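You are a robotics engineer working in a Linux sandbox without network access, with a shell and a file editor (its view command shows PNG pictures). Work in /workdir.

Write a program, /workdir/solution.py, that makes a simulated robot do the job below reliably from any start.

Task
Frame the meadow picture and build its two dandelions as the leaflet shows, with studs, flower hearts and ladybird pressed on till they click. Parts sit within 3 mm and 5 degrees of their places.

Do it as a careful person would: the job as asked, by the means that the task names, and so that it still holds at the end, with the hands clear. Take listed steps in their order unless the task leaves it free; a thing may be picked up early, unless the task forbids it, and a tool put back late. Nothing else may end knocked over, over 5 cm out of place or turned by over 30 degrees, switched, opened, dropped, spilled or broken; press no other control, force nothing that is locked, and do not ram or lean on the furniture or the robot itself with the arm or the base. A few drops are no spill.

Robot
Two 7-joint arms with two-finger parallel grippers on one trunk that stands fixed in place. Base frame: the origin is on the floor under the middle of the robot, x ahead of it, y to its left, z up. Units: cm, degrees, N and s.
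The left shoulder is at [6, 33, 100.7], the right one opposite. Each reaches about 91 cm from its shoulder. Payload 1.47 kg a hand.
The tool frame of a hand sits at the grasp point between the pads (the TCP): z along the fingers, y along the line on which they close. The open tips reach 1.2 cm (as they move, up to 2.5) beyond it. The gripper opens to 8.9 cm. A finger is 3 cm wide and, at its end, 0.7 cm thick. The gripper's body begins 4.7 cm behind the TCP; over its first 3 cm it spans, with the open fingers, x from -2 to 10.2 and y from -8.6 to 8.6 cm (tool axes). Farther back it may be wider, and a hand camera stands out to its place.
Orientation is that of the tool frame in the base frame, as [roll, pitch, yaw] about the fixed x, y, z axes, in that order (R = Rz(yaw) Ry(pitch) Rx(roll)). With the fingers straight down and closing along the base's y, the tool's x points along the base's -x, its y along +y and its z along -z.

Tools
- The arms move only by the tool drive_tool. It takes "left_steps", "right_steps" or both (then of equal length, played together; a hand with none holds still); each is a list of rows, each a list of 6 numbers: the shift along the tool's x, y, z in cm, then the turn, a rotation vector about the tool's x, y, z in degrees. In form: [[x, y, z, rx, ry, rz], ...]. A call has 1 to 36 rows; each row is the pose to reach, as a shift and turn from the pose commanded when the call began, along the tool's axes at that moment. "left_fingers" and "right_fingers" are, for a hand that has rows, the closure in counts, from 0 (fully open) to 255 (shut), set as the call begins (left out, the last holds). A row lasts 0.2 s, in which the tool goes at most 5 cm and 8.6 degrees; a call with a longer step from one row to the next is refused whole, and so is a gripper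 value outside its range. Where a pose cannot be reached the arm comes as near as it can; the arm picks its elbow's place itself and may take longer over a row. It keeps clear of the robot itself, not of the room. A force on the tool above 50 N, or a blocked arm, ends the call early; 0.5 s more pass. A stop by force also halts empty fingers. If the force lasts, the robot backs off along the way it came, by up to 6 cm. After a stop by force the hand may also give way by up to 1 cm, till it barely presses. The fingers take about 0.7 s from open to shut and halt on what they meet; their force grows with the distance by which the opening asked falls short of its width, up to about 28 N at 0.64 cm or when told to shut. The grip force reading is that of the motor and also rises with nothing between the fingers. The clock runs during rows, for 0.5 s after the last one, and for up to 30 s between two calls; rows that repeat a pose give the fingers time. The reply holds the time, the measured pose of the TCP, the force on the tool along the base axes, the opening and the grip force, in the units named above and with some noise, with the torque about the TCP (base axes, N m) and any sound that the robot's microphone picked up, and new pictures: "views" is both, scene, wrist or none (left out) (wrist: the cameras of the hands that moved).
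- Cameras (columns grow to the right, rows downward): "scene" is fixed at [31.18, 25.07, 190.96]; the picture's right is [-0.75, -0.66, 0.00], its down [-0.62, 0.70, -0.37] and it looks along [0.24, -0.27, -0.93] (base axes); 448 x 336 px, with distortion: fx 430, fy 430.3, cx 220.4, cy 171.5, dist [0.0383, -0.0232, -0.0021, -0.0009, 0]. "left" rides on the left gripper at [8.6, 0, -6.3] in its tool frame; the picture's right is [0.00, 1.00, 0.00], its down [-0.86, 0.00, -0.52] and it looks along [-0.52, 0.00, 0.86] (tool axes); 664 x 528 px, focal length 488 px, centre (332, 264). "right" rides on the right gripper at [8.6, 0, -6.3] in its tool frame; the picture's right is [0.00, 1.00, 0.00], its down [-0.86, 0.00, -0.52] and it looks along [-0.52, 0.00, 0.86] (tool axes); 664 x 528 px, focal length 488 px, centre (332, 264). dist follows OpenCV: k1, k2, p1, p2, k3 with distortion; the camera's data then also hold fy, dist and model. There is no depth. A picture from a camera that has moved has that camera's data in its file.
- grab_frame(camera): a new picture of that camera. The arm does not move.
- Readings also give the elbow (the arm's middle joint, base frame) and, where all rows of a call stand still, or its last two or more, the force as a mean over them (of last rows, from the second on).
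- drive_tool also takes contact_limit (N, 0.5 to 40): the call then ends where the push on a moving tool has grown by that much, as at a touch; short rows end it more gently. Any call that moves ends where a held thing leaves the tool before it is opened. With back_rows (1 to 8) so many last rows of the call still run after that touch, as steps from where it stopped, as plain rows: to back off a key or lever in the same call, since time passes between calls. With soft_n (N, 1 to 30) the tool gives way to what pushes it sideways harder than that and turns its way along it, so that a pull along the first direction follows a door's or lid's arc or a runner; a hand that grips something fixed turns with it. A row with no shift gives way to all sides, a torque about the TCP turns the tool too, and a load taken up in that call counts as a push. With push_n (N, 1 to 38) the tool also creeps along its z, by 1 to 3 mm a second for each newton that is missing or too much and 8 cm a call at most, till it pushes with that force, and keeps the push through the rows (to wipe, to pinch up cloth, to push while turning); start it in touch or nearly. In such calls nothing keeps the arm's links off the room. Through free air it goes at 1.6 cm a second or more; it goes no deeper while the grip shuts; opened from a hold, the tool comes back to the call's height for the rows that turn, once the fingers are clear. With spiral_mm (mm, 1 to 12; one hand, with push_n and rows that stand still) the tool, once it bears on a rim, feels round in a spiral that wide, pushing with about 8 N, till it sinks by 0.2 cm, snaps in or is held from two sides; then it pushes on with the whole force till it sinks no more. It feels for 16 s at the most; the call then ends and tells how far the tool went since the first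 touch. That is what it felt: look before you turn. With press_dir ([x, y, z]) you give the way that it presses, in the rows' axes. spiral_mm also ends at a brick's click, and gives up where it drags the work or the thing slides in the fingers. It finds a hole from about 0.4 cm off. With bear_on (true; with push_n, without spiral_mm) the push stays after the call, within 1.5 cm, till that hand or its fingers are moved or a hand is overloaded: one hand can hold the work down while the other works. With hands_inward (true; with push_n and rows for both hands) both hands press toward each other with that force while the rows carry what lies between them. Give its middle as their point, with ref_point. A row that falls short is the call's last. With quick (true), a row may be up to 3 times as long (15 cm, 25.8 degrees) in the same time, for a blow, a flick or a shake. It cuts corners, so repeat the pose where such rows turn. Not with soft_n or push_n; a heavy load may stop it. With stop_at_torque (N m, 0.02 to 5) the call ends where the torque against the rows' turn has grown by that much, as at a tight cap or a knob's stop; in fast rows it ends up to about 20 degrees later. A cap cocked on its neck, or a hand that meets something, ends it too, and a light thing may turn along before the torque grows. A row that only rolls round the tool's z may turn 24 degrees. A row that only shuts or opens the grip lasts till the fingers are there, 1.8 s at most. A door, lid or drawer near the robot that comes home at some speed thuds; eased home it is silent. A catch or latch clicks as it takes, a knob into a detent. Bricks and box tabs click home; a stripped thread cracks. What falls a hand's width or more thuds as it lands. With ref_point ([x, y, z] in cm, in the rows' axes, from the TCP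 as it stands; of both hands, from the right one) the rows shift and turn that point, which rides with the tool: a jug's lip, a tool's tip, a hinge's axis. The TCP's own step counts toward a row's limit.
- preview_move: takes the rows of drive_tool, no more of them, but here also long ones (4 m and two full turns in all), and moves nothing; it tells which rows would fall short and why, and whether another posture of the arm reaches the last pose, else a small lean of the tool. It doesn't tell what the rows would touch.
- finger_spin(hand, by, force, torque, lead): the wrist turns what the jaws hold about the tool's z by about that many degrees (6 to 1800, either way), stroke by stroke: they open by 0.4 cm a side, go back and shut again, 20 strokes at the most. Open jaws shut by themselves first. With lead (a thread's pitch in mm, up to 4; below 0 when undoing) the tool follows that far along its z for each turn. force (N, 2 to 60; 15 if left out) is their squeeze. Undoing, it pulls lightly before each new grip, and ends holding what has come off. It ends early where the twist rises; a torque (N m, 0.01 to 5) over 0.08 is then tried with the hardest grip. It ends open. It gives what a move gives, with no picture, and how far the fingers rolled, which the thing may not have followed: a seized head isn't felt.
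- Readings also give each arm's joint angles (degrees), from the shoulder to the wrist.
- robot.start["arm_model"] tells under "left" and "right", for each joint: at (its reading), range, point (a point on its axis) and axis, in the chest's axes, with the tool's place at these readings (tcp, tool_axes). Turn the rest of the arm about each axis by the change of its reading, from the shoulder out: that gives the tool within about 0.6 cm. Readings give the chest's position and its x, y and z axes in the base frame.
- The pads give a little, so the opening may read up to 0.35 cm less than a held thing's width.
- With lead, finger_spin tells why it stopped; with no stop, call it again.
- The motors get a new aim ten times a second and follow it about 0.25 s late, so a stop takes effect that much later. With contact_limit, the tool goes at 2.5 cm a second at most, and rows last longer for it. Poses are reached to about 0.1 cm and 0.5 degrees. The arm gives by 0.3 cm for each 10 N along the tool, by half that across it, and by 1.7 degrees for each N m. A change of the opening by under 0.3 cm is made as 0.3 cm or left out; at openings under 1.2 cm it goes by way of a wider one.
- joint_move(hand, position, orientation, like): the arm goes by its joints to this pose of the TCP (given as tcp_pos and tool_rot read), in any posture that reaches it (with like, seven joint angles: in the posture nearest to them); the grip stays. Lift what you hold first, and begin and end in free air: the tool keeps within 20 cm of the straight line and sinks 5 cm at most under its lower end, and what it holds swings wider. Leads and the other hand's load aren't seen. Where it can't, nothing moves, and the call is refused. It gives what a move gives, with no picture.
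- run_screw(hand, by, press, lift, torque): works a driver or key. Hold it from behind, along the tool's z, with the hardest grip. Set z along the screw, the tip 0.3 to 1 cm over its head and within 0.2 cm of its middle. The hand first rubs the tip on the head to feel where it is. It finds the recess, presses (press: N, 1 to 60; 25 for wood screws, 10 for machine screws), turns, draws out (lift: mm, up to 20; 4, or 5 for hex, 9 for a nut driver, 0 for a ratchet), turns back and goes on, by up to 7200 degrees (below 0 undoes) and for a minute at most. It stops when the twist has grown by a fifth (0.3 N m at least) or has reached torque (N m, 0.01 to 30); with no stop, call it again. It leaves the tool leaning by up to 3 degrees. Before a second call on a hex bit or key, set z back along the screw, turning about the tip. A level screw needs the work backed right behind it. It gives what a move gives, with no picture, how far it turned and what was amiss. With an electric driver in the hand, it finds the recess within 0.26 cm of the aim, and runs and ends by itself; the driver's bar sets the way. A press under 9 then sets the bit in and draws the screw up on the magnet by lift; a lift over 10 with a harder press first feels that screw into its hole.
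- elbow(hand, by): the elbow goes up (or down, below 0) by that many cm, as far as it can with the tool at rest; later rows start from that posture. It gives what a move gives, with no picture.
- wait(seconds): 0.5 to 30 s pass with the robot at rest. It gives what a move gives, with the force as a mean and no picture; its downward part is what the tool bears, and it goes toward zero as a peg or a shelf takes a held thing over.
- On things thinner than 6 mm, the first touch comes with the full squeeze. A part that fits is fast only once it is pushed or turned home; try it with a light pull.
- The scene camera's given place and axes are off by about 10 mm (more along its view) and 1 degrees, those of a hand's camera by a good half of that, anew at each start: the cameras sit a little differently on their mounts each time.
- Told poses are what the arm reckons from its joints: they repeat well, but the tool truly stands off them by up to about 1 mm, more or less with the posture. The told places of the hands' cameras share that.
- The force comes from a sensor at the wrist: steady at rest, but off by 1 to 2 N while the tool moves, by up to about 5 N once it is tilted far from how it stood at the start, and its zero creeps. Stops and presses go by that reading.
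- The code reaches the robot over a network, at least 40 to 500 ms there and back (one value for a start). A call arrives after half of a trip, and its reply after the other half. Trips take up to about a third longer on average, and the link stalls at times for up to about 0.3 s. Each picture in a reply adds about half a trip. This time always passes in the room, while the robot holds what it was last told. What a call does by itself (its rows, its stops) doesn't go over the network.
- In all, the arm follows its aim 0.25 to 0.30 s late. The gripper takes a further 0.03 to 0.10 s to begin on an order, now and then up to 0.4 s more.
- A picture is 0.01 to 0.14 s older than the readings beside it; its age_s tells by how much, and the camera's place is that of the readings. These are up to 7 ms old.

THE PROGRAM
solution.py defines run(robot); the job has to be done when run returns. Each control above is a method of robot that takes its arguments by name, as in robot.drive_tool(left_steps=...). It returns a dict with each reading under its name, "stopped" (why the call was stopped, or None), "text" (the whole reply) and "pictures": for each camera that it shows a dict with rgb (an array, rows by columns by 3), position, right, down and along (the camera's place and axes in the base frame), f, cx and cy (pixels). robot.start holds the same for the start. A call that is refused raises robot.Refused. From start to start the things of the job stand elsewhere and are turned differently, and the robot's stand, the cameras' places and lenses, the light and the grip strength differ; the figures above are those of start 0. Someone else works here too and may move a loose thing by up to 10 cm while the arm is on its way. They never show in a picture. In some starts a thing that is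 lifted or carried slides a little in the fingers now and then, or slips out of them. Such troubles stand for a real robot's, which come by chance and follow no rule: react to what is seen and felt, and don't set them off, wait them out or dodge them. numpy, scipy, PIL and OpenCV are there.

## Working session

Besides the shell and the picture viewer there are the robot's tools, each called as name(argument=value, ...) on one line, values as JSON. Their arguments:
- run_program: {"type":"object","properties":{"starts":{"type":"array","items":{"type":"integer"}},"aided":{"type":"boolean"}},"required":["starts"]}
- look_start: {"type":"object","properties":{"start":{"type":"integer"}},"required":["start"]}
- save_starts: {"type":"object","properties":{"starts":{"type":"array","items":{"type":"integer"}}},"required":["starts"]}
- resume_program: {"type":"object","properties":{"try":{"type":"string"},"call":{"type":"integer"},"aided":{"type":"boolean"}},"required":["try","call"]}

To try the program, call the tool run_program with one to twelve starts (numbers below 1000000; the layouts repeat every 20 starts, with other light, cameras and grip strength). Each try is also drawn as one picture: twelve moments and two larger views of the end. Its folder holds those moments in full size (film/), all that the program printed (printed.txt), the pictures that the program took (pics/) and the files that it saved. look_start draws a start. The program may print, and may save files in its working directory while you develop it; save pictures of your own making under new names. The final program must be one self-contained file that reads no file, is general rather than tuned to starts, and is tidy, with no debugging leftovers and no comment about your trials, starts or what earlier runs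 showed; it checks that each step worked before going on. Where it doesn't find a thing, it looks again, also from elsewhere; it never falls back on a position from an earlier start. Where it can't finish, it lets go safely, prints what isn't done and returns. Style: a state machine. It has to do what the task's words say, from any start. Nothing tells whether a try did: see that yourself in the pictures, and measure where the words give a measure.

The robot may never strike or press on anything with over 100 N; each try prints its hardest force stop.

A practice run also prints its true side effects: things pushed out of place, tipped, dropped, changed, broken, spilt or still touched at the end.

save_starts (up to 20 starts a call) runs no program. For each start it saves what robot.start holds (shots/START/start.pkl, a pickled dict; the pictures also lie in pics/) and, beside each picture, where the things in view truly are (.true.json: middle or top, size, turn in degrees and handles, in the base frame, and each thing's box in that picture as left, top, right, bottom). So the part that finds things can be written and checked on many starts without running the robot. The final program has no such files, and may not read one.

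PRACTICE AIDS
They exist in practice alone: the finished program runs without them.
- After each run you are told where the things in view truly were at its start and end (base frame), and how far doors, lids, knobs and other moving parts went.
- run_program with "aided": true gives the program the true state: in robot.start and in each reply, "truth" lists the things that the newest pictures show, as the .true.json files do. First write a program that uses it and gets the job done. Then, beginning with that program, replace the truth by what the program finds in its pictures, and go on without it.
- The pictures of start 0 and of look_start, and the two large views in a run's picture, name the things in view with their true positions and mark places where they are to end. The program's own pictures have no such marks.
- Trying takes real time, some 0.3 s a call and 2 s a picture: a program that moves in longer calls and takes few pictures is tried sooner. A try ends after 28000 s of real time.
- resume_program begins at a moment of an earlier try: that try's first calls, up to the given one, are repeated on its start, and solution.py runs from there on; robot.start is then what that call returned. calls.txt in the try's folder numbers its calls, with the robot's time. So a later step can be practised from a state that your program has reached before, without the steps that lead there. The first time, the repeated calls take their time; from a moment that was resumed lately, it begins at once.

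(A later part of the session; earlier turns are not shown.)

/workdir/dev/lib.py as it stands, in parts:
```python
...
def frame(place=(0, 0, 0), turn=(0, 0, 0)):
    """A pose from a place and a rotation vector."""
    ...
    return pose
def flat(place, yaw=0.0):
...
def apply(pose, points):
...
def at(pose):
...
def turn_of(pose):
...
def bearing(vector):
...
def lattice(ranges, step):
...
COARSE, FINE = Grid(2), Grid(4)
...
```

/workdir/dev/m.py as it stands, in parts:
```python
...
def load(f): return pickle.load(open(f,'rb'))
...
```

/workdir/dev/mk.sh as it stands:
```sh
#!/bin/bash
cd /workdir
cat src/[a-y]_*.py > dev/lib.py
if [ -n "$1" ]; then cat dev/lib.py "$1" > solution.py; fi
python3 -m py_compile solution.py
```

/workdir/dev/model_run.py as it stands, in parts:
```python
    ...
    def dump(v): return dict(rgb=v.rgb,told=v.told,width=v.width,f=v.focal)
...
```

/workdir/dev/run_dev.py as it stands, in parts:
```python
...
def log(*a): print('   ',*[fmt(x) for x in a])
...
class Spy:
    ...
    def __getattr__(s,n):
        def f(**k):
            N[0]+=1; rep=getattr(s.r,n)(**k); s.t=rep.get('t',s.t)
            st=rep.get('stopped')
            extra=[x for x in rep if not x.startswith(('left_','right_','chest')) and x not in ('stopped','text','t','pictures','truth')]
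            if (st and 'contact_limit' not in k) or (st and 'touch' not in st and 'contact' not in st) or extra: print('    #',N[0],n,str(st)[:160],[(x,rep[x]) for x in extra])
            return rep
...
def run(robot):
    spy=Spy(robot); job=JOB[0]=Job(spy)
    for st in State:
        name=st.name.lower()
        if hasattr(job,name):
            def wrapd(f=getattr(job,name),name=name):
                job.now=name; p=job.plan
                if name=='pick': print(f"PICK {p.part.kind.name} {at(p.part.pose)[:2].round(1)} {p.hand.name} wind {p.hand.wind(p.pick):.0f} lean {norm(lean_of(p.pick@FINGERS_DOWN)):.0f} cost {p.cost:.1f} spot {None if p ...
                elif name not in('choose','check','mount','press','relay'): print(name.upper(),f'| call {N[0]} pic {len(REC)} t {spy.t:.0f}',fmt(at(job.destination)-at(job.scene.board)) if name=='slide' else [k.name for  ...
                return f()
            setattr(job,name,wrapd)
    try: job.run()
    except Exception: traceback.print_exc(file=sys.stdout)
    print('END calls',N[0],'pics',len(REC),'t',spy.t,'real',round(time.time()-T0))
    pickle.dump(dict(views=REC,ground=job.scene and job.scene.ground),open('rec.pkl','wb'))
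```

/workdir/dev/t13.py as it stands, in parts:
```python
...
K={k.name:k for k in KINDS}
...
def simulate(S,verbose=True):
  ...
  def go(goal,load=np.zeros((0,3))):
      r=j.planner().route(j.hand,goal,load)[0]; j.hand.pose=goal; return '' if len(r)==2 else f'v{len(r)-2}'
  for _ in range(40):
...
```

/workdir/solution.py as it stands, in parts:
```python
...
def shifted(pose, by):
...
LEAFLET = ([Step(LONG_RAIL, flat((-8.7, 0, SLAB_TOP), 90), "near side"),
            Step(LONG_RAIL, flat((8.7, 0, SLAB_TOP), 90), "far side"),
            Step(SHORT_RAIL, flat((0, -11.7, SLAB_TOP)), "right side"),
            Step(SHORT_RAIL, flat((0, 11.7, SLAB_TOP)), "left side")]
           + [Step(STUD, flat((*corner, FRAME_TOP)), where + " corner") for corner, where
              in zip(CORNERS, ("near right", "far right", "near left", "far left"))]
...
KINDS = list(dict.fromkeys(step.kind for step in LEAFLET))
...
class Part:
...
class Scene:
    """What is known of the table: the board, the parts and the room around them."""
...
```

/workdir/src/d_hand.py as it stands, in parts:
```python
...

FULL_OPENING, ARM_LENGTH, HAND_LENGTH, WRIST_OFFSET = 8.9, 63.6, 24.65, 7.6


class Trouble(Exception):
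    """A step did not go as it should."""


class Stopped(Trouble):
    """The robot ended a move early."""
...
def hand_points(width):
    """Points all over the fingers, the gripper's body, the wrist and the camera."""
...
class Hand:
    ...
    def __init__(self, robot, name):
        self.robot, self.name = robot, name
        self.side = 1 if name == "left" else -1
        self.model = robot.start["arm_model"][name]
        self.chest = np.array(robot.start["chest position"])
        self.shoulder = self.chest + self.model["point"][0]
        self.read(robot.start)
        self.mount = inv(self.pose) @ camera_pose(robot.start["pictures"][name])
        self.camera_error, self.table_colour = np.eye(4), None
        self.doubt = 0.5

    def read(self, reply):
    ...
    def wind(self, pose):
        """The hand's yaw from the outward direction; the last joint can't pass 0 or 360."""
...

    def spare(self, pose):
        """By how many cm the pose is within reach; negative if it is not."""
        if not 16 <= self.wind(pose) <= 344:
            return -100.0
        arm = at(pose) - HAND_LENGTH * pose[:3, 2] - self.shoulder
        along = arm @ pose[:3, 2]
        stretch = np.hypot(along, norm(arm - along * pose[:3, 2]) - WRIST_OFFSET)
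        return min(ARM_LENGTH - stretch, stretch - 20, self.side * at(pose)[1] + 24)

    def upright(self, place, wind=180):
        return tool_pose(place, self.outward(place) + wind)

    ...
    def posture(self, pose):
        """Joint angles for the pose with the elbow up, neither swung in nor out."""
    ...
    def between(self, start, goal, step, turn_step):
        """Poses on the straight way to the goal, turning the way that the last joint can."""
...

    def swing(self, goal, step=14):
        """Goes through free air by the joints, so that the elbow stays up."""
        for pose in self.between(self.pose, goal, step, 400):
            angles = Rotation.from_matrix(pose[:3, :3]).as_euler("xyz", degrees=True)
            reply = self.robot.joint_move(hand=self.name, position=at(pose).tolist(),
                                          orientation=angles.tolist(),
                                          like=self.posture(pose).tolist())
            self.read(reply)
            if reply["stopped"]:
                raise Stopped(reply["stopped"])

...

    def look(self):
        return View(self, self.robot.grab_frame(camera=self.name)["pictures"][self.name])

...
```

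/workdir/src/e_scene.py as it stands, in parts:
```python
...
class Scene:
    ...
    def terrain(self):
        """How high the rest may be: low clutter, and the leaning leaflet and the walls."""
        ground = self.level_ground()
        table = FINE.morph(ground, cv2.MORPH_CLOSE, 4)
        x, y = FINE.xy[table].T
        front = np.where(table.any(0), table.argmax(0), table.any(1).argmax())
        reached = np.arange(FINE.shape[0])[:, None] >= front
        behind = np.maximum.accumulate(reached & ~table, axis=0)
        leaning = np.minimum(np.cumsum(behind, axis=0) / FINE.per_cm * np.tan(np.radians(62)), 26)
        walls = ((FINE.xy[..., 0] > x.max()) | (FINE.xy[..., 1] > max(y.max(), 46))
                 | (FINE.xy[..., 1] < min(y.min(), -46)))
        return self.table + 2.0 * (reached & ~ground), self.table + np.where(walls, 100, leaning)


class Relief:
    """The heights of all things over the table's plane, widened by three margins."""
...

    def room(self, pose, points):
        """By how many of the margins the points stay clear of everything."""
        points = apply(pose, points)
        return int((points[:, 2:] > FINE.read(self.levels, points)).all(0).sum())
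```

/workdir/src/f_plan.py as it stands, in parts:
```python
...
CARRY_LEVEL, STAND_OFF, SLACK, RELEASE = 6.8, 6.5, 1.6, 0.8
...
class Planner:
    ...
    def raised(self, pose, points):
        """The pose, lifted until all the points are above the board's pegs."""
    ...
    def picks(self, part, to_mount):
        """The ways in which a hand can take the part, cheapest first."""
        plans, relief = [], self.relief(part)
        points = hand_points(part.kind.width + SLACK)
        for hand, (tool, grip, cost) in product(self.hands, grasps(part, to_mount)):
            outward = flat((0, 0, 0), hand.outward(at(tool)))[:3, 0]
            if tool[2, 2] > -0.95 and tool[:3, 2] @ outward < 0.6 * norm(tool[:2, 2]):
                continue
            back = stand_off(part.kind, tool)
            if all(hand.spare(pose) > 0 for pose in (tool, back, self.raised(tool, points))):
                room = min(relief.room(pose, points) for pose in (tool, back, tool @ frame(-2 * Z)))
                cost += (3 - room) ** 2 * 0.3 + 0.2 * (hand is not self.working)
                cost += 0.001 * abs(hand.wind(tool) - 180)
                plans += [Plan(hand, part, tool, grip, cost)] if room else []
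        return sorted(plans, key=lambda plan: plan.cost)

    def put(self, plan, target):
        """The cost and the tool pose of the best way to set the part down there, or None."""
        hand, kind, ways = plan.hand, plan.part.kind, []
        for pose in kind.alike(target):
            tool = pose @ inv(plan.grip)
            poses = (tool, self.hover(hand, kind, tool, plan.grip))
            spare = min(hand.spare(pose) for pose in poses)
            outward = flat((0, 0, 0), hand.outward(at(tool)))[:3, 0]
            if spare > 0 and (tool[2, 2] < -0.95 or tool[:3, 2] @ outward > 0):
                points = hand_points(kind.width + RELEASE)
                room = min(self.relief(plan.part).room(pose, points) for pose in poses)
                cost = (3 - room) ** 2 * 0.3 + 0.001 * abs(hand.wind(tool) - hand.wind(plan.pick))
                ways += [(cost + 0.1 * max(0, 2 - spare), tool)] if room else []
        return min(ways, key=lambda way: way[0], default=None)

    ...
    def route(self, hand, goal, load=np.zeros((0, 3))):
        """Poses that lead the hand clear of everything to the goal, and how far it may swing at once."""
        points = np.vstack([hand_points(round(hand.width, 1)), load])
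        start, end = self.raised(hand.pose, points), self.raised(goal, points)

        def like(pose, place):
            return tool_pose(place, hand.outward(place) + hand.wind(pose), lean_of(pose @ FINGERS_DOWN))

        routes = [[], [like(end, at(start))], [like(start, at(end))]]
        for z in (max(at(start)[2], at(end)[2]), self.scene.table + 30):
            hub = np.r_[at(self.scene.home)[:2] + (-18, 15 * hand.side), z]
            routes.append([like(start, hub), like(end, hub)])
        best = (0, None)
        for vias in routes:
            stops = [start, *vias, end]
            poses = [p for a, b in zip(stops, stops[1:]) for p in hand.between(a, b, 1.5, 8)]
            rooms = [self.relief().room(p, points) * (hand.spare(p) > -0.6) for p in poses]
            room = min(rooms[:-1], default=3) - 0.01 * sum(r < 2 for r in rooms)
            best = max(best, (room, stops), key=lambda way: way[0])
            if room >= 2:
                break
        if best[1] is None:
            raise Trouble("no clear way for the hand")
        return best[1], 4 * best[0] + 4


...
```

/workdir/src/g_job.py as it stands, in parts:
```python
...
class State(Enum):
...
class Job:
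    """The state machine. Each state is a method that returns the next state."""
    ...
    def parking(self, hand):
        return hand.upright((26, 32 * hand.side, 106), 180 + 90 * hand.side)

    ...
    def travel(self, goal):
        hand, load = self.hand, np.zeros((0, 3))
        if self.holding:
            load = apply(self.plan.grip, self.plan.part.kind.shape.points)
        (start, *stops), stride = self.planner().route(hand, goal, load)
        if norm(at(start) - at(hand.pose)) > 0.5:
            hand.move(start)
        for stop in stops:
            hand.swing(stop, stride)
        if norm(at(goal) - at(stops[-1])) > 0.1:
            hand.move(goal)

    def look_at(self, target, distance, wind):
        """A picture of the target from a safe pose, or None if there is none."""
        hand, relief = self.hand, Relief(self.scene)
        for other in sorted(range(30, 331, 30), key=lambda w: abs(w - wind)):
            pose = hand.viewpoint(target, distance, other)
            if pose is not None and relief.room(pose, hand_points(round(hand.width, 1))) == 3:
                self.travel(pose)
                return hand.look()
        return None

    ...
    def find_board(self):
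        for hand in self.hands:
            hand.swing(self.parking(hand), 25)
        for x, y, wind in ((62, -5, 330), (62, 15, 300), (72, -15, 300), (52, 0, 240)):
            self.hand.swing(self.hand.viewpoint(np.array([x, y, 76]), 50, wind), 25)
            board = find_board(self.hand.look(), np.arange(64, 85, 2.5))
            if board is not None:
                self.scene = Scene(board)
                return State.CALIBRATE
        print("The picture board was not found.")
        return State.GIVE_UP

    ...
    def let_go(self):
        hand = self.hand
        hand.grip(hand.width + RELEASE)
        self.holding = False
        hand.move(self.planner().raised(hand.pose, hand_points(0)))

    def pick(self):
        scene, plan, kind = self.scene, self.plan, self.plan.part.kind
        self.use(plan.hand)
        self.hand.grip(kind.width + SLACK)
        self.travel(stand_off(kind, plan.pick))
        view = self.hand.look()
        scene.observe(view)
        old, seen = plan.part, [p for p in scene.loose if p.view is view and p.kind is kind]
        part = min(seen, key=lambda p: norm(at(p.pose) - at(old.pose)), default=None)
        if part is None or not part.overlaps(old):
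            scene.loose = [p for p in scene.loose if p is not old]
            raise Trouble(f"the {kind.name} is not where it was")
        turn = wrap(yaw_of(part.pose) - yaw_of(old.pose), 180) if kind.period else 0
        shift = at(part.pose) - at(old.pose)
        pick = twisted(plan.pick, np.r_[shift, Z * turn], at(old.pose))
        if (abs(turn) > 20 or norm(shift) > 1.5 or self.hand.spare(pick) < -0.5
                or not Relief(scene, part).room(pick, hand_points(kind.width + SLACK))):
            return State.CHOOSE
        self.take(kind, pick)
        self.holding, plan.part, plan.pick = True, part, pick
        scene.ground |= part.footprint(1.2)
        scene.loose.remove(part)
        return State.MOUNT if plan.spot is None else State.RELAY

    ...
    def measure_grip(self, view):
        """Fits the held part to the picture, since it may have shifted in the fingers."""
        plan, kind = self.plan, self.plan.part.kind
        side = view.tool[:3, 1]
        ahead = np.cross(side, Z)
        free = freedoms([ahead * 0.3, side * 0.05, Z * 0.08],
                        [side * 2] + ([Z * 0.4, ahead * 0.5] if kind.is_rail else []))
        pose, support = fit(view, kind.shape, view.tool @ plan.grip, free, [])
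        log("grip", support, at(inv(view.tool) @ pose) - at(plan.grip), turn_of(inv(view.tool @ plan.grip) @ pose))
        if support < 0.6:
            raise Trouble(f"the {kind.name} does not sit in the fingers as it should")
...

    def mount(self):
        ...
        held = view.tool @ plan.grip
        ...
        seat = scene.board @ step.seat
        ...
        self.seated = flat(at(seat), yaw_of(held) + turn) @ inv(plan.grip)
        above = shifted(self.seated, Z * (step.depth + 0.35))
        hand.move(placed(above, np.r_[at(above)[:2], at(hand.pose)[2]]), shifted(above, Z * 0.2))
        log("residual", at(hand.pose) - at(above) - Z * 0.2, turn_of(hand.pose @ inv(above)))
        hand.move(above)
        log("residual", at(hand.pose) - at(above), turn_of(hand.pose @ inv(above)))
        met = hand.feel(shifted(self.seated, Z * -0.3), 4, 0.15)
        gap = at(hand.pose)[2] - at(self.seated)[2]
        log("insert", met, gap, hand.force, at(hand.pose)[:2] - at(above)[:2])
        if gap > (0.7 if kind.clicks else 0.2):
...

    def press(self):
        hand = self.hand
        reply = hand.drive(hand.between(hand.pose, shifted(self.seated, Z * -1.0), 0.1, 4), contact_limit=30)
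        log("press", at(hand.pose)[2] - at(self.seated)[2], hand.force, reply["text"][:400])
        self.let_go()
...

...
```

resume_program(try="014_start0", call=1)

```text
start 0: the program ran to its end; ended at 3 s after 0 calls; force stops 0; side effects: none; picture: runs/015_start0/film.png
truly, at the start (base frame, cm): long frame rail middle [46.1, 1.5, 74.9], turned -90.0 degrees; short frame rail middle [78.2, -31.9, 74.9], turned 98.0 degrees; long frame rail middle [52.2, -1.7, 74.9], turned -95.0 degrees; short frame rail middle [59.9, -36.0, 74.9], turned 91.0 degrees; calyx middle [58.3, 29.6, 74.4], turned -48.0 degrees; wide petal ring middle [52.0, 21.1, 74.4], turned -24.0 degrees; small petal ring middle [69.1, 24.2, 74.4], turned 82.0 degrees; calyx middle [76.1, 34.0, 74.4], turned 49.0 degrees; wide petal ring middle [61.0, 20.1, 74.4], turned -55.0 degrees; small petal ring middle [81.2, 26.6, 74.4], turned -8.0 degrees; corner stud middle [65.0, -24.3, 74.7], turned -154.0 degrees; corner stud middle [45.5, -31.3, 74.7], turned -47.0 degrees; corner stud middle [45.7, -22.6, 74.7], turned -114.0 degrees; corner stud middle [67.2, -33.1, 74.7], turned 20.0 degrees; flower heart middle [66.8, 39.1, 74.7], turned -75.0 degrees; flower heart middle [45.6, 20.0, 74.7], turned 61.0 degrees
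truly, at the end (base frame, cm): long frame rail middle [46.1, 1.5, 74.9], turned -90.0 degrees; short frame rail middle [78.2, -31.9, 74.9], turned 98.0 degrees; long frame rail middle [52.2, -1.7, 74.9], turned -95.0 degrees; short frame rail middle [59.9, -36.0, 74.9], turned 91.0 degrees; calyx middle [58.3, 29.6, 74.4], turned -48.0 degrees; wide petal ring middle [52.0, 21.1, 74.4], turned -24.0 degrees; small petal ring middle [69.1, 24.2, 74.4], turned 82.0 degrees; calyx middle [76.1, 34.0, 74.4], turned 49.0 degrees; wide petal ring middle [61.0, 20.1, 74.4], turned -55.0 degrees; small petal ring middle [81.2, 26.6, 74.4], turned -8.0 degrees; corner stud middle [65.0, -24.3, 74.7], turned -154.0 degrees; corner stud middle [45.5, -31.3, 74.7], turned -47.0 degrees; corner stud middle [45.7, -22.6, 74.7], turned -114.0 degrees; corner stud middle [67.2, -33.1, 74.7], turned 20.0 degrees; flower heart middle [66.8, 39.1, 74.7], turned -75.0 degrees; flower heart middle [45.6, 20.0, 74.7], turned 61.0 degrees
t: 3.3
left_tcp_pos: [34.31, 61.4, 108.97]
left_tool_rot: [179.9, 0.1, -179.9]
left_ft_force: [-0.1, -0.1, -0.3]
left_wrist_torque: [0.01, -0.01, 0.0]
left_width: 8.88
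left_grasp_force: 0.0
left_joint angles: [-37.2, -15.2, -6.8, 112.5, -1.8, 82.4, 136.6]
left_elbow: [3.5, 31.9, 130.29]
right_tcp_pos: [34.67, -19.7, 108.51]
right_tool_rot: [-179.9, -0.1, 115.3]
right_ft_force: [0.1, -0.1, 0.0]
right_wrist_torque: [0.01, 0.01, -0.01]
right_width: 8.88
right_grasp_force: 0.1
right_joint angles: [23.5, -31.3, 0.9, 126.3, 0.6, 85.1, -91.0]
right_elbow: [-3.9, -37.21, 128.51]
the right forearm leant on something, up to 32 N
chest position: [-0.02, 0.0, 100.69]
chest axes: [[1.0, 0.0, 0.0], [0.0, 1.0, 0.0001], [0.0, -0.0001, 1.0]]
hardest press of base, trunk or arm so far: 32 N
stops so far: 1
stopped (right hand): the arm was blocked (forearm on something outside); the commanded pose is now the measured one
```

```bash
cd /workdir && python3 - <<'E'
s=open('src/d_hand.py').read()
s=s.replace("FULL_OPENING, ARM_LENGTH, HAND_LENGTH, WRIST_OFFSET = 8.9, 63.6, 24.65, 7.6","FULL_OPENING, HAND_LENGTH, WRIST_OFFSET = 8.9, 24.65, 7.6\nUPPER_ARM, FOREARM, ARM_LENGTH = 29.8, 35.1, 63.6")
i=s.index("    def spare(self"); j=s.index("    def upright(")
s=s[:i]+'''    def wrist(self, pose):
        """The line from the shoulder to the wrist."""
        arm = at(pose) - HAND_LENGTH * pose[:3, 2] - self.shoulder
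        across = arm - (arm @ pose[:3, 2]) * pose[:3, 2]
        return arm - WRIST_OFFSET * across / norm(across)

    def spare(self, pose):
        """By how many cm the pose is within reach; negative if it is not."""
        if not 16 <= self.wind(pose) <= 344:
            return -100.0
        stretch = norm(self.wrist(pose))
        return min(ARM_LENGTH - stretch, stretch - 20, self.side * at(pose)[1] + 22)

    def body(self, pose, width):
        """Points all over the hand at this pose, and round the elbow's housing."""
        wrist = self.wrist(pose)
        span = norm(wrist)
        bend = (UPPER_ARM ** 2 + span ** 2 - FOREARM ** 2) / (2 * UPPER_ARM * span)
        rise = np.arcsin(wrist[2] / span) + np.arccos(np.clip(bend, -1, 1))
        elbow = UPPER_ARM * np.array([np.cos(rise), 0, np.sin(rise)])
        housing = apply(flat(self.shoulder, bearing(wrist)), elbow + ELBOW_HOUSING)
        return np.vstack([apply(pose, hand_points(round(width, 1))), housing])

'''+s[j:]
s=s.replace('''class Trouble(Exception)''','''class Trouble(Exception)''')
s=s.replace("UPPER_ARM, FOREARM, ARM_LENGTH = 29.8, 35.1, 63.6","UPPER_ARM, FOREARM, ARM_LENGTH = 29.8, 35.1, 63.6\nELBOW_HOUSING = lattice([(-4, 4), (-13.5, 13.5), (0, 0)], 30)")
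open('src/d_hand.py','w').write(s)

s=open('src/e_scene.py').read()
s=s.replace("max(y.max(), 46)","max(y.max(), 50)").replace("min(y.min(), -46)","min(y.min(), -50)")
s=s.replace('''    def room(self, pose, points):''','''    def room(self, points):''').replace('''        points = apply(pose, points)
        return int(''','''        return int(''')
s=s.replace("np.where(walls, 100, leaning)","np.where(walls, 200, leaning)")
open('src/e_scene.py','w').write(s)

s=open('src/f_plan.py').read()
s=s.replace('''        points = hand_points(part.kind.width + SLACK)
''','''        opening = part.kind.width + SLACK
''')
s=s.replace("self.raised(tool, points))):","self.raised(tool, hand_points(opening)))):")
s=s.replace("room = min(relief.room(pose, points) for pose in (tool, back, tool @ frame(-2 * Z)))","room = min(relief.room(hand.body(pose, opening))\n                           for pose in (tool, back, tool @ frame(-2 * Z)))")
s=s.replace('''                points = hand_points(kind.width + RELEASE)
                room = min(self.relief(plan.part).room(pose, points) for pose in poses)''','''                room = min(self.relief(plan.part).room(hand.body(pose, kind.width + RELEASE))
                           for pose in poses)''')
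s=s.replace("            rooms = [self.relief().room(p, points) * (hand.spare(p) > -0.6) for p in poses]","            rooms = [self.relief().room(np.vstack([hand.body(p, hand.width), apply(p, load)]))\n                     * (hand.spare(p) > -0.6) for p in poses]")
open('src/f_plan.py','w').write(s)

s=open('src/g_job.py').read()
s=s.replace("hand.upright((26, 32 * hand.side, 106), 180 + 90 * hand.side)","hand.upright((44, 32 * hand.side, 120), 180 + 90 * hand.side)")
s=s.replace("relief.room(pose, hand_points(round(hand.width, 1))) == 3","relief.room(hand.body(pose, hand.width)) == 3")
s=s.replace("Relief(scene, part).room(pick, hand_points(kind.width + SLACK))","Relief(scene, part).room(self.hand.body(pick, kind.width + SLACK))")
s=s.replace('''        for hand in self.hands:
            hand.swing(self.parking(hand), 25)
''','''        self.hands[1].swing(self.parking(self.hands[1]), 25)
''')
open('src/g_job.py','w').write(s)
s=open('dev/run_dev.py').read()
s=s.replace("x not in ('stopped','text','t','pictures','truth')]","x not in ('stopped','text','t','pictures','truth','stops so far') and not x.startswith(('stopped','hardest')) and 'joints allow' not in x]")
open('dev/run_dev.py','w').write(s)
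E
dev/mk.sh dev/run_dev.py; python3 - <<'E'
import sys; sys.path.insert(0,'/workdir/dev')
from t13 import *
j=Job(Rb); h=j.hands[0]; print(h.body(h.pose,8.9)[-4:].round(1), h.body(j.parking(h),8.9)[-4:].round(1), h.posture(j.parking(h)).round())
for st in (0,2,12):
    b,g,L=pickle.load(open(f'v/scene{st}.pkl','rb')); xy=FINE.xy[g]; print(at(b),xy.min(0),xy.max(0))
E
python3 dev/t13.py
```

```text
[[  3.8 -50.2 129.7]
 [-10.3 -27.1 129.7]
 [ 10.6 -46.  129.7]
 [ -3.5 -23.  129.7]] [[  0.7 -46.6 130.4]
 [ -0.  -19.6 130.4]
 [  8.7 -46.4 130.4]
 [  8.  -19.4 130.4]] [  1. -13.   0.  92.   0. 101.  90.]
[66.77599649  1.55042427 74.        ] [ 39.5  -47.75] [100.  69.]
[76.62716603 -3.39123287 74.        ] [ 49.5  -52.75] [109.5  63. ]
[ 61.72684732 -13.46314549  74.        ] [ 30.5  -63.25] [94.75 53.25]
0 long ra.r, long ra.r ->[44.  1.], SLIDE[-6. -3.], long ra.r c3.8, short r.r c3.1, short r.r/6 c6.7, stud.r, SLIDE[-7.5 -3. ], stud.r, stud.r c4.9, stud.r c5.2, calyx.l c3.7, calyx.l c5.5, yellow .l c2.5, white w.l c3.4, orange .l c3.3, grey sm.l/14 c7.2, yellow .l c4.9, brown h.l c3.9, ladybir.r c3.8 13
2 long ra.r, long ra.r ->[ 54. -35.], SLIDE[-15.   0.], long ra.r c5.1, short r.r/14 c3.3, short r.r/14 c6.0, stud.r, stud.r c2.5, stud.r c6.4, stud.r/14 c8.0, calyx.l c4.0, calyx.l/30 c2.1 ->[72. 25.], calyx.l c4.0, yellow .l c3.0, white w.l/14 c5.6, orange .l c2.0, grey sm.l c3.4, yellow .l c2.2, brown h.l c3.2, ladybir.r/7 c5.5 13
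12 long ra.r, SLIDE[-3.  0.], long ra.r c3.7, short r.r, short r.r c5.4, stud.r c2.1, stud.r c4.0, stud.r c4.8, stud.r c7.1, calyx.l c2.6, calyx.r c4.1, yellow .l c3.3, white w.l/14 c6.0, orange .l c4.3, grey sm.r c3.2, yellow .l/45 c4.6 ->[72. 11.], yellow .l c2.9, brown h.r c4.9, ladybir.r c2.5 14
```

run_program(starts=[0])

```text
start 0: the program ran to its end; ended at 234 s after 130 calls; force stops 0; side effects: dd long1 is still touched; picture: runs/016_start0/film.png
truly, at the start (base frame, cm): long frame rail middle [46.1, 1.5, 74.9], turned -90.0 degrees; short frame rail middle [78.2, -31.9, 74.9], turned 98.0 degrees; long frame rail middle [52.2, -1.7, 74.9], turned -95.0 degrees; short frame rail middle [59.9, -36.0, 74.9], turned 91.0 degrees; calyx middle [58.3, 29.6, 74.4], turned -48.0 degrees; wide petal ring middle [52.0, 21.1, 74.4], turned -24.0 degrees; small petal ring middle [69.1, 24.2, 74.4], turned 82.0 degrees; calyx middle [76.1, 34.0, 74.4], turned 49.0 degrees; wide petal ring middle [61.0, 20.1, 74.4], turned -55.0 degrees; small petal ring middle [81.2, 26.6, 74.4], turned -8.0 degrees; corner stud middle [65.0, -24.3, 74.7], turned -154.0 degrees; corner stud middle [45.5, -31.3, 74.7], turned -47.0 degrees; corner stud middle [45.7, -22.6, 74.7], turned -114.0 degrees; corner stud middle [67.2, -33.1, 74.7], turned 20.0 degrees; flower heart middle [66.8, 39.1, 74.7], turned -75.0 degrees; flower heart middle [45.6, 20.0, 74.7], turned 61.0 degrees
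truly, at the end (base frame, cm): long frame rail middle [46.1, 1.5, 74.9], turned -90.0 degrees; short frame rail middle [78.2, -31.9, 74.9], turned 98.0 degrees; long frame rail middle [58.2, 1.3, 79.7], turned -90.0 degrees; short frame rail middle [59.9, -36.0, 74.9], turned 91.0 degrees; calyx middle [58.3, 29.6, 74.4], turned -48.0 degrees; wide petal ring middle [52.0, 21.1, 74.4], turned -24.0 degrees; small petal ring middle [69.1, 24.2, 74.4], turned 82.0 degrees; calyx middle [76.1, 34.0, 74.4], turned 49.0 degrees; wide petal ring middle [61.0, 20.1, 74.4], turned -55.0 degrees; small petal ring middle [81.2, 26.6, 74.4], turned -8.0 degrees; corner stud middle [65.0, -24.3, 74.7], turned -154.0 degrees; corner stud middle [45.5, -31.3, 74.7], turned -47.0 degrees; corner stud middle [45.7, -22.6, 74.7], turned -114.0 degrees; corner stud middle [67.2, -33.1, 74.7], turned 20.0 degrees; flower heart middle [66.8, 39.1, 74.7], turned -75.0 degrees; flower heart middle [45.6, 20.0, 74.7], turned 61.0 degrees
and): the force on the tool changed by as much as was asked; the commanded pose now lies on the row's line, as far along as the tool got []
    insert True 2.49 [0.6, 0.4, 0.0] [-0.01, -0.01]
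MOUNT: the long rail did not go onto its peg
RECOVER | call 109 pic 27 t 208 
    # 112 grab_frame None [('taken', '')]
    grip 0.79 [0.0, -0.0, 0.0] [-0.02, 0.01, 0.0]
    board 0.98 [0.0, 0.01, 0.0] -0.03 pegs 0.92 [0.0, -0.01, 0.0]
    residual [0.05, 0.01, -0.02] [0.31, 0.1, -0.03]
    residual [-0.05, -0.03, 0.06] [-0.29, 0.2, -0.04]
    # 115 drive_tool stopped in row 6 (left hand): the force on the tool changed by as much as was asked; the commanded pose now lies on the row's line, as far along as the tool got []
    insert True 2.59 [0.4, 0.4, -0.3] [-0.04, -0.06]
MOUNT: the long rail did not go onto its peg
RECOVER | call 116 pic 28 t 216 
    # 119 grab_frame None [('taken', '')]
    grip 0.8 [-0.0, 0.0, 0.0] [-0.03, 0.05, 0.01]
    board 0.98 [-0.0, 0.01, 0.0] 0.04 pegs 0.97 [0.0, -0.01, 0.0]
    residual [0.05, 0.05, 0.05] [-0.14, -0.28, -0.06]
    residual [-0.05, -0.02, 0.04] [-0.34, 0.12, -0.06]
    # 122 drive_tool stopped in row 7 (left hand): the force on the tool changed by as much as was asked; the commanded pose now lies on the row's line, as far along as the tool got []
    insert True 2.48 [0.4, 0.5, 0.1] [0.0, 0.04]
MOUNT: the long rail did not go onto its peg
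RECOVER | call 123 pic 29 t 225 
    # 126 grab_frame None [('taken', '')]
    grip 0.81 [0.0, -0.0, 0.0] [-0.02, 0.04, 0.0]
    board 0.98 [-0.01, 0.02, 0.0] -0.02 pegs 0.96 [-0.0, -0.01, 0.0]
    residual [0.05, -0.02, -0.02] [-0.01, 0.05, 0.06]
    residual [0.01, -0.02, 0.06] [-0.01, 0.05, 0.06]
    # 129 drive_tool stopped in row 7 (left hand): the force on the tool changed by as much as was asked; the commanded pose now lies on the row's line, as far along as the tool got []
    insert True 2.46 [0.0, 0.2, 0.5] [-0.03, 0.04]
MOUNT: the long rail did not go onto its peg
GIVE_UP | call 130 pic 30 t 234 
Not done: long rail (near side), long rail (far side), short rail (right side), short rail (left side), stud (near right corner), stud (far right corner), stud (near left corner), stud (far left corner), calyx (left flower), calyx (right flower), yellow wide ring (left flower), white wide ring (right flower), orange small ring (left flower), grey small ring (right flower), yellow heart (left flower), brown heart (right flower), ladybird (meadow)
END calls 130 pics 30 t 234.0 real 126
```

```bash
cd /workdir && grep -v "grab_frame" runs/016_start0/printed.txt | cut -c1-170 | head -30; ls runs/016_start0 | head -20
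```

```text
FIND_BOARD | call 0 pic 0 t 0 
CALIBRATE | call 4 pic 1 t 5 
    cal [0.18, 0.19, 0.13, 0.15] [66.77, 1.54, 73.98] 0.02 [0.19, 0.34, 1.41]
    # 16 drive_tool stopped in row 17 (right hand): the force on the tool changed by as much as was asked; the commanded pose now lies on the row's line, as far along as 
    cal [0.27, 0.17, 0.17, 0.2, 0.23, 0.23] [66.77, 1.55, 74.0] -0.02 [0.19, 0.34, 1.38]
    cal [0.18, 0.34, 0.17, 0.2] [66.81, 1.32, 74.36] -0.24 [0.38, 0.63, -0.3]
    # 48 drive_tool stopped in row 19 (left hand): the force on the tool changed by as much as was asked; the commanded pose now lies on the row's line, as far along as t
    cal [0.27, 0.32, 0.37, 0.22, 0.24, 0.3] [66.82, 1.34, 74.1] 0.08 [0.22, 0.39, -0.06]
PICK long rail [52.4 -2. ] left wind 297 lean 0 cost 1.7 spot None | call 66 pic 21 t 143 real 83
    grip 0.76 [0.21, -0.13, 0.09] [0.44, -0.02, -0.01]
    board 1.0 [-0.0, -0.0, 0.0] 0.02 pegs 1.0 [0.01, -0.01, 0.0]
    residual [0.1, 0.08, 0.0] [-0.22, -0.14, -0.12]
    residual [-0.03, -0.04, -0.04] [0.28, 0.17, 0.48]
    # 80 drive_tool stopped in row 6 (left hand): the force on the tool changed by as much as was asked; the commanded pose now lies on the row's line, as far along as th
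    insert True 2.63 [0.8, 0.3, 0.3] [-0.02, -0.07]
MOUNT: the long rail did not go onto its peg
RECOVER | call 81 pic 23 t 173 
    grip 0.81 [0.0, -0.01, 0.05] [-0.07, 0.24, -0.04]
    board 0.99 [-0.02, -0.0, 0.0] -0.0 pegs 1.0 [0.01, -0.01, 0.0]
    residual [0.08, 0.01, 0.02] [-0.08, -0.27, 0.35]
    residual [0.04, -0.09, -0.0] [0.32, 0.13, -0.16]
    # 87 drive_tool stopped in row 7 (left hand): the force on the tool changed by as much as was asked; the commanded pose now lies on the row's line, as far along as th
    insert True 2.47 [0.7, 0.6, 0.2] [0.04, 0.02]
MOUNT: the long rail did not go onto its peg
RECOVER | call 88 pic 24 t 182 
    grip 0.8 [0.0, -0.0, 0.01] [-0.07, 0.04, 0.0]
    board 0.98 [0.06, -0.03, 0.0] -0.09 pegs 0.92 [0.0, -0.01, 0.0]
    residual [0.05, 0.05, -0.04] [0.26, 0.2, -0.06]
    residual [-0.04, -0.1, -0.0] [-0.04, 0.0, -0.16]
    # 94 drive_tool stopped in row 6 (left hand): the force on the tool changed by as much as was asked; the commanded pose now lies on the row's line, as far along as th
calls.txt
dbg_022.jpg
dbg_023.jpg
dbg_024.jpg
dbg_025.jpg
dbg_026.jpg
dbg_027.jpg
dbg_028.jpg
dbg_029.jpg
film
film.png
pics
printed.txt
rec.pkl
solution.py
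```

View /workdir/runs/016_start0/dbg_022.jpg

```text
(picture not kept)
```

```bash
cd /workdir && cat > /tmp/r.py <<'E'

def run(robot):
    s=robot.start; print(list(s.keys())[-6:], list(s['pictures']))
    def P(r): return frame(r['left_tcp_pos'],Rotation.from_euler('xyz',r['left_tool_rot'],degrees=True).as_rotvec(degrees=True))
    P0=P(s)
    def show(tag,r):
        D=inv(P0)@P(r); print(tag,at(D).round(2),turn_of(D).round(2),r['left_joint angles'])
    def go(tag,rows,**k): show(tag,robot.drive_tool(left_steps=rows,**k))
    z=[0]*6
    for k in range(3): go('still',[z]*2)
    show('wait',robot.wait(seconds=2))
    for k in range(3):
        go('up2',[[0,0,-2,0,0,0]]); go('dn2',[[0,0,2,0,0,0]])
    show('wait',robot.wait(seconds=2))
    for k in range(2):
        go('up2 slow',[[0,0,-.2*i,0,0,0] for i in range(1,11)]); go('dn2 slow',[[0,0,.2*i,0,0,0] for i in range(1,11)])
    for k in range(4): go('y.05',[[0,.05,0,0,0,0]])
    for k in range(4): go('-y.05',[[0,-.05,0,0,0,0]])
    for k in range(3): go('rz.2',[[0,0,0,0,0,.2]])
    for k in range(3): go('-rz.2',[[0,0,0,0,0,-.2]])
    for k in range(3):
        r=robot.grab_frame(camera='left'); print(np.round(r['pictures']['left']['position'],3),np.round(r['pictures']['left']['right'],4))
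E
dev/mk.sh /tmp/r.py; sed -n 74,82p runs/016_start0/calls.txt
```

```text
74 162.7 s drive_tool
75 164.4 s drive_tool
76 166.2 s joint_move
77 166.4 s grab_frame
78 169.2 s drive_tool
79 170.2 s drive_tool
80 172.1 s drive_tool
81 173.1 s drive_tool
82 174.4 s drive_tool
```

resume_program(try="016_start0", call=77)

```text
start 0: the program ran to its end; ended at 208 s after 32 calls; force stops 0; side effects: dd long1 is still touched; picture: runs/017_start0/film.png
truly, at the start (base frame, cm): long frame rail middle [46.1, 1.5, 74.9], turned -90.0 degrees; short frame rail middle [78.2, -31.9, 74.9], turned 98.0 degrees; long frame rail middle [52.2, -1.7, 74.9], turned -95.0 degrees; short frame rail middle [59.9, -36.0, 74.9], turned 91.0 degrees; calyx middle [58.3, 29.6, 74.4], turned -48.0 degrees; wide petal ring middle [52.0, 21.1, 74.4], turned -24.0 degrees; small petal ring middle [69.1, 24.2, 74.4], turned 82.0 degrees; calyx middle [76.1, 34.0, 74.4], turned 49.0 degrees; wide petal ring middle [61.0, 20.1, 74.4], turned -55.0 degrees; small petal ring middle [81.2, 26.6, 74.4], turned -8.0 degrees; corner stud middle [65.0, -24.3, 74.7], turned -154.0 degrees; corner stud middle [45.5, -31.3, 74.7], turned -47.0 degrees; corner stud middle [45.7, -22.6, 74.7], turned -114.0 degrees; corner stud middle [67.2, -33.1, 74.7], turned 20.0 degrees; flower heart middle [66.8, 39.1, 74.7], turned -75.0 degrees; flower heart middle [45.6, 20.0, 74.7], turned 61.0 degrees
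truly, at the end (base frame, cm): long frame rail middle [46.1, 1.5, 74.9], turned -90.0 degrees; short frame rail middle [78.2, -31.9, 74.9], turned 98.0 degrees; long frame rail middle [55.2, 1.6, 81.6], turned -90.0 degrees; short frame rail middle [59.9, -36.0, 74.9], turned 91.0 degrees; calyx middle [58.3, 29.6, 74.4], turned -48.0 degrees; wide petal ring middle [52.0, 21.1, 74.4], turned -24.0 degrees; small petal ring middle [69.1, 24.2, 74.4], turned 82.0 degrees; calyx middle [76.1, 34.0, 74.4], turned 49.0 degrees; wide petal ring middle [61.0, 20.1, 74.4], turned -55.0 degrees; small petal ring middle [81.2, 26.6, 74.4], turned -8.0 degrees; corner stud middle [65.0, -24.3, 74.7], turned -154.0 degrees; corner stud middle [45.5, -31.3, 74.7], turned -47.0 degrees; corner stud middle [45.7, -22.6, 74.7], turned -114.0 degrees; corner stud middle [67.2, -33.1, 74.7], turned 20.0 degrees; flower heart middle [66.8, 39.1, 74.7], turned -75.0 degrees; flower heart middle [45.6, 20.0, 74.7], turned 61.0 degrees
] [28.9, 25.2, -0.8, 105.1, 0.2, 49.8, 118.1]
still [0.09 0.08 0.04] [-0. -0. -0.] [28.9, 25.2, -0.8, 105.1, 0.2, 49.7, 118.1]
still [0.09 0.09 0.04] [-0. -0. -0.] [28.9, 25.2, -0.8, 105.1, 0.2, 49.7, 118.1]
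wait [0.09 0.08 0.04] [-0. -0. -0.] [28.9, 25.2, -0.8, 105.1, 0.2, 49.7, 118.1]
up2 [ 0.13  0.01 -1.94] [0.1 0.1 0. ] [29.0, 23.4, -0.8, 104.2, 0.2, 52.4, 118.1]
dn2 [0.05 0.01 0.03] [-0. -0. -0.] [29.1, 25.1, -0.8, 105.2, 0.3, 49.7, 118.2]
up2 [ 0.06 -0.01 -1.92] [0.1 0.1 0. ] [29.1, 23.5, -0.9, 104.1, 0.2, 52.4, 118.2]
dn2 [0.05 0.11 0.02] [ 0.   0.  -0.1] [29.1, 25.2, -0.9, 105.0, 0.3, 49.8, 118.1]
up2 [ 0.08  0.03 -1.96] [-0. -0. -0.] [29.2, 23.4, -1.0, 104.1, 0.3, 52.5, 118.1]
dn2 [ 0.06  0.12 -0.06] [-0.1  0.   0. ] [29.1, 25.1, -1.0, 105.0, 0.4, 49.8, 118.1]
wait [ 0.09  0.08 -0.02] [-0. -0. -0.] [29.1, 25.1, -1.0, 105.1, 0.4, 49.8, 118.1]
up2 slow [ 0.1   0.07 -2.  ] [-0. -0. -0.] [29.2, 23.4, -1.1, 104.1, 0.3, 52.5, 118.0]
dn2 slow [0.07 0.09 0.  ] [-0. -0. -0.] [29.2, 25.2, -1.1, 105.0, 0.4, 49.8, 118.0]
up2 slow [ 0.12  0.07 -2.04] [-0. -0. -0.] [29.2, 23.3, -1.1, 104.1, 0.4, 52.5, 118.0]
dn2 slow [0.08 0.07 0.  ] [-0. -0. -0.] [29.3, 25.2, -1.1, 105.0, 0.4, 49.8, 118.0]
y.05 [ 0.07  0.09 -0.05] [-0. -0. -0.] [29.3, 25.1, -1.1, 105.0, 0.4, 49.8, 118.0]
y.05 [ 0.07  0.08 -0.04] [-0. -0. -0.] [29.3, 25.1, -1.1, 105.0, 0.4, 49.8, 118.0]
y.05 [0.08 0.23 0.  ] [ 0.   0.  -0.1] [29.2, 25.4, -1.2, 104.7, 0.5, 49.9, 117.9]
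y.05 [ 0.07  0.22 -0.01] [-0. -0. -0.] [29.2, 25.4, -1.2, 104.7, 0.5, 49.9, 117.9]
-y.05 [ 0.07  0.22 -0.01] [-0. -0. -0.] [29.2, 25.4, -1.2, 104.7, 0.5, 49.9, 117.9]
-y.05 [ 0.07  0.22 -0.01] [-0. -0. -0.] [29.2, 25.4, -1.2, 104.7, 0.5, 49.9, 117.9]
-y.05 [0.08 0.08 0.02] [-0. -0. -0.] [29.3, 25.2, -1.2, 105.1, 0.4, 49.8, 118.0]
-y.05 [0.08 0.09 0.02] [-0. -0. -0.] [29.3, 25.2, -1.2, 105.0, 0.4, 49.8, 118.0]
rz.2 [0.08 0.09 0.02] [-0. -0. -0.] [29.3, 25.2, -1.2, 105.0, 0.5, 49.8, 118.0]
rz.2 [0.09 0.09 0.04] [-0.   0.1  0.5] [29.2, 25.2, -1.1, 105.0, 0.3, 49.8, 117.6]
rz.2 [0.08 0.09 0.04] [-0.   0.1  0.5] [29.2, 25.2, -1.1, 105.0, 0.3, 49.8, 117.6]
-rz.2 [0.08 0.09 0.04] [-0.   0.1  0.5] [29.2, 25.2, -1.1, 105.0, 0.3, 49.8, 117.6]
-rz.2 [0.08 0.09 0.04] [-0.   0.1  0.5] [29.2, 25.2, -1.1, 105.0, 0.3, 49.8, 117.6]
-rz.2 [ 0.07  0.09 -0.05] [0.  0.1 0. ] [29.4, 25.2, -1.2, 104.9, 0.3, 49.9, 118.1]
[55.3  15.   90.63] [1.0e+00 4.0e-04 2.3e-03]
[55.29 15.01 90.62] [1.0e+00 5.0e-04 2.1e-03]
[55.29 15.01 90.61] [1.e+00 5.e-04 2.e-03]
```

```bash
cd /workdir && python3 - <<'E'
s=open('src/d_hand.py').read()
i=s.index("    def swing("); j=s.index("    def look(self)")
s=s[:i]+'''    def swing(self, goal, stride=25):
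        """Goes through free air by the joints, so that the elbow stays up."""
        for pose in self.between(self.aim, goal, stride, 400):
            angles = Rotation.from_matrix(pose[:3, :3]).as_euler("xyz", degrees=True)
            reply = self.robot.joint_move(hand=self.name, position=at(pose).tolist(),
                                          orientation=angles.tolist(),
                                          like=self.posture(pose).tolist())
            self.read(reply)
            self.aim = self.pose if reply["stopped"] else pose
            if reply["stopped"]:
                raise Stopped(reply["stopped"])

    def drive(self, poses, opening=None, **options):
        """One call of drive_tool through these poses. Tells whether it ended at a touch."""
        steps = [inv(self.aim) @ pose for pose in poses]
        options[self.name + "_steps"] = [np.r_[at(s), turn_of(s)].round(4).tolist() for s in steps]
        if opening is not None:
            counts = np.clip(round(255 * (1 - opening / FULL_OPENING)), 0, 255)
            options[self.name + "_fingers"] = int(counts)
        reply = self.robot.drive_tool(**options)
        self.read(reply)
        self.heard = reply["text"]
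        stopped = reply["stopped"] or ""
        if "as much as was asked" in stopped:
            way = at(poses[-1]) - at(self.aim)
            self.aim = shifted(self.aim, way * (way @ (at(self.pose) - at(self.aim))) / (way @ way))
        elif stopped:
            self.aim = self.pose
            raise Stopped(stopped)
        else:
            self.aim = poses[-1] if norm(at(self.pose) - at(poses[-1])) < 1.5 else self.pose
        return bool(stopped)

    def move(self, *goals, opening=None):
        """Goes straight from one goal nearby to the next."""
        poses = [self.aim]
        for goal in goals:
            poses += self.between(poses[-1], goal, 2, 6)
        self.drive(poses[1:], opening)

    def feel(self, goal, limit, step=0.4, **options):
        """Goes straight toward the goal; tells whether it met something on the way."""
        step = max(step, norm(at(goal) - at(self.aim)) / 34)
        return self.drive(self.between(self.aim, goal, step, 4), contact_limit=limit, **options)

    def grip(self, opening):
        self.drive([self.aim] * 3, opening)

'''+s[j:]
s=s.replace("        self.read(robot.start)\n","        self.read(robot.start)\n        self.aim = self.pose\n")
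open('src/d_hand.py','w').write(s)
s=open('src/f_plan.py').read()
s=s.replace("self.raised(hand.pose, points)","self.raised(hand.aim, points)")
open('src/f_plan.py','w').write(s)
s=open('src/g_job.py').read()
s=s.replace("norm(at(start) - at(hand.pose))","norm(at(start) - at(hand.aim))").replace("raised(hand.pose, hand_points(0))","raised(hand.aim, hand_points(0))")
s=s.replace("at(hand.pose)[2]]), shifted(above, Z * 0.2))","at(hand.aim)[2]]), above)")
s=s.replace('''        log("residual", at(hand.pose) - at(above) - Z * 0.2, turn_of(hand.pose @ inv(above)))
        hand.move(above)
''','')
s=s.replace("step.depth + 0.35","step.depth + 0.6")
s=s.replace('''        reply = hand.drive(hand.between(hand.pose, shifted(self.seated, Z * -1.0), 0.1, 4), contact_limit=30)
''','''        hand.feel(shifted(self.seated, Z * -1.0), 30, 0.1)
''').replace('reply["text"][:400]','hand.heard[-300:]')
s=s.replace("side * 0.05, Z * 0.08]","side * 0.15, Z * 0.08]")
s=s.replace("at(hand.pose)[:2] - at(above)[:2])","at(hand.pose)[:2] - at(above)[:2], turn_of(hand.pose @ inv(above)))")
open('src/g_job.py','w').write(s)
s=open('dev/run_dev.py').read()
s=s.replace("(st and 'contact_limit' not in k) or (st and 'touch' not in st and 'contact' not in st) or extra","(st and 'as was asked' not in st) or extra").replace("'stops so far')","'stops so far','taken')")
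open('dev/run_dev.py','w').write(s)
E
sed -i 's/j.hand.pose=goal/j.hand.aim=goal/; s/h.pose=/h.aim=/g' dev/t13.py
cat > dev/resume_part.py <<'E'
E
python3 - <<'E'
# development aid: checkpoints so that a try can be resumed at the start of any CHOOSE
s=open('/workdir/dev/run_dev.py').read()
s=s.replace("def run(robot):","""def save(job):
    sc=job.scene
    d=dict(hands=[(h.camera_error,h.table_colour,h.aim,h.mount) for h in job.hands],hand=job.hands.index(job.hand),board=sc.board,home=sc.home,ground=np.packbits(sc.ground),loose=[(p.kind.name,p.pose) for p in sc.loose],mounted=len(sc.mounted))
    pickle.dump(d,open(f'ck_{N[0]}.pkl','wb'))
def restore(job,blob):
    d=pickle.loads(blob); K={k.name:k for k in KINDS}
    for h,(e,c,a,m) in zip(job.hands,d['hands']): h.camera_error,h.table_colour,h.aim,h.mount,h.doubt=e,c,a,m,0
    job.hand=job.hands[d['hand']]; sc=job.scene=Scene(d['home']); sc.board=d['board']; sc.ground=np.unpackbits(d['ground']).reshape(FINE.shape)>0
    sc.loose=[Part(K[n],p) for n,p in d['loose']]; sc.mounted=LEAFLET[:d['mounted']]
    job.find_board=lambda: State.CHOOSE
RESUME=None
def run(robot):""")
s=s.replace("    spy=Spy(robot); job=JOB[0]=Job(spy)\n","""    spy=Spy(robot)
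    if RESUME:
        spy.start=dict(pickle.loads(RESUME[2]),**{k:v for k,v in robot.start.items() if k!='pictures'}); N[0]=RESUME[0]
    job=JOB[0]=Job(spy)
    if RESUME: restore(job,RESUME[1])
    else: pickle.dump({'arm_model':robot.start['arm_model'],'pictures':{n:{k:v for k,v in p.items() if k!='rgb'} for n,p in robot.start['pictures'].items()}},open('start.pkl','wb'))
""")
s=s.replace("job.now=name; p=job.plan","job.now=name; p=job.plan\n                if name=='choose': save(job)")
open('/workdir/dev/run_dev.py','w').write(s)
open('/workdir/dev/res.sh','w').write('''#!/bin/bash
# res.sh TRY CALL : solution.py that resumes from that checkpoint
cd /workdir; dev/mk.sh dev/run_dev.py
python3 - "$1" "$2" <<'P' >> solution.py
import sys,glob
t,c=sys.argv[1:]; st=t.split('_')[1]
print('RESUME=',(int(c),open(f'runs/{t}/ck_{c}.pkl','rb').read(),open(sorted(glob.glob(f'runs/*_{st}/start.pkl'))[0],'rb').read()))
P
''')
E
chmod +x dev/res.sh; dev/mk.sh dev/run_dev.py
```

```text
(no output)
```

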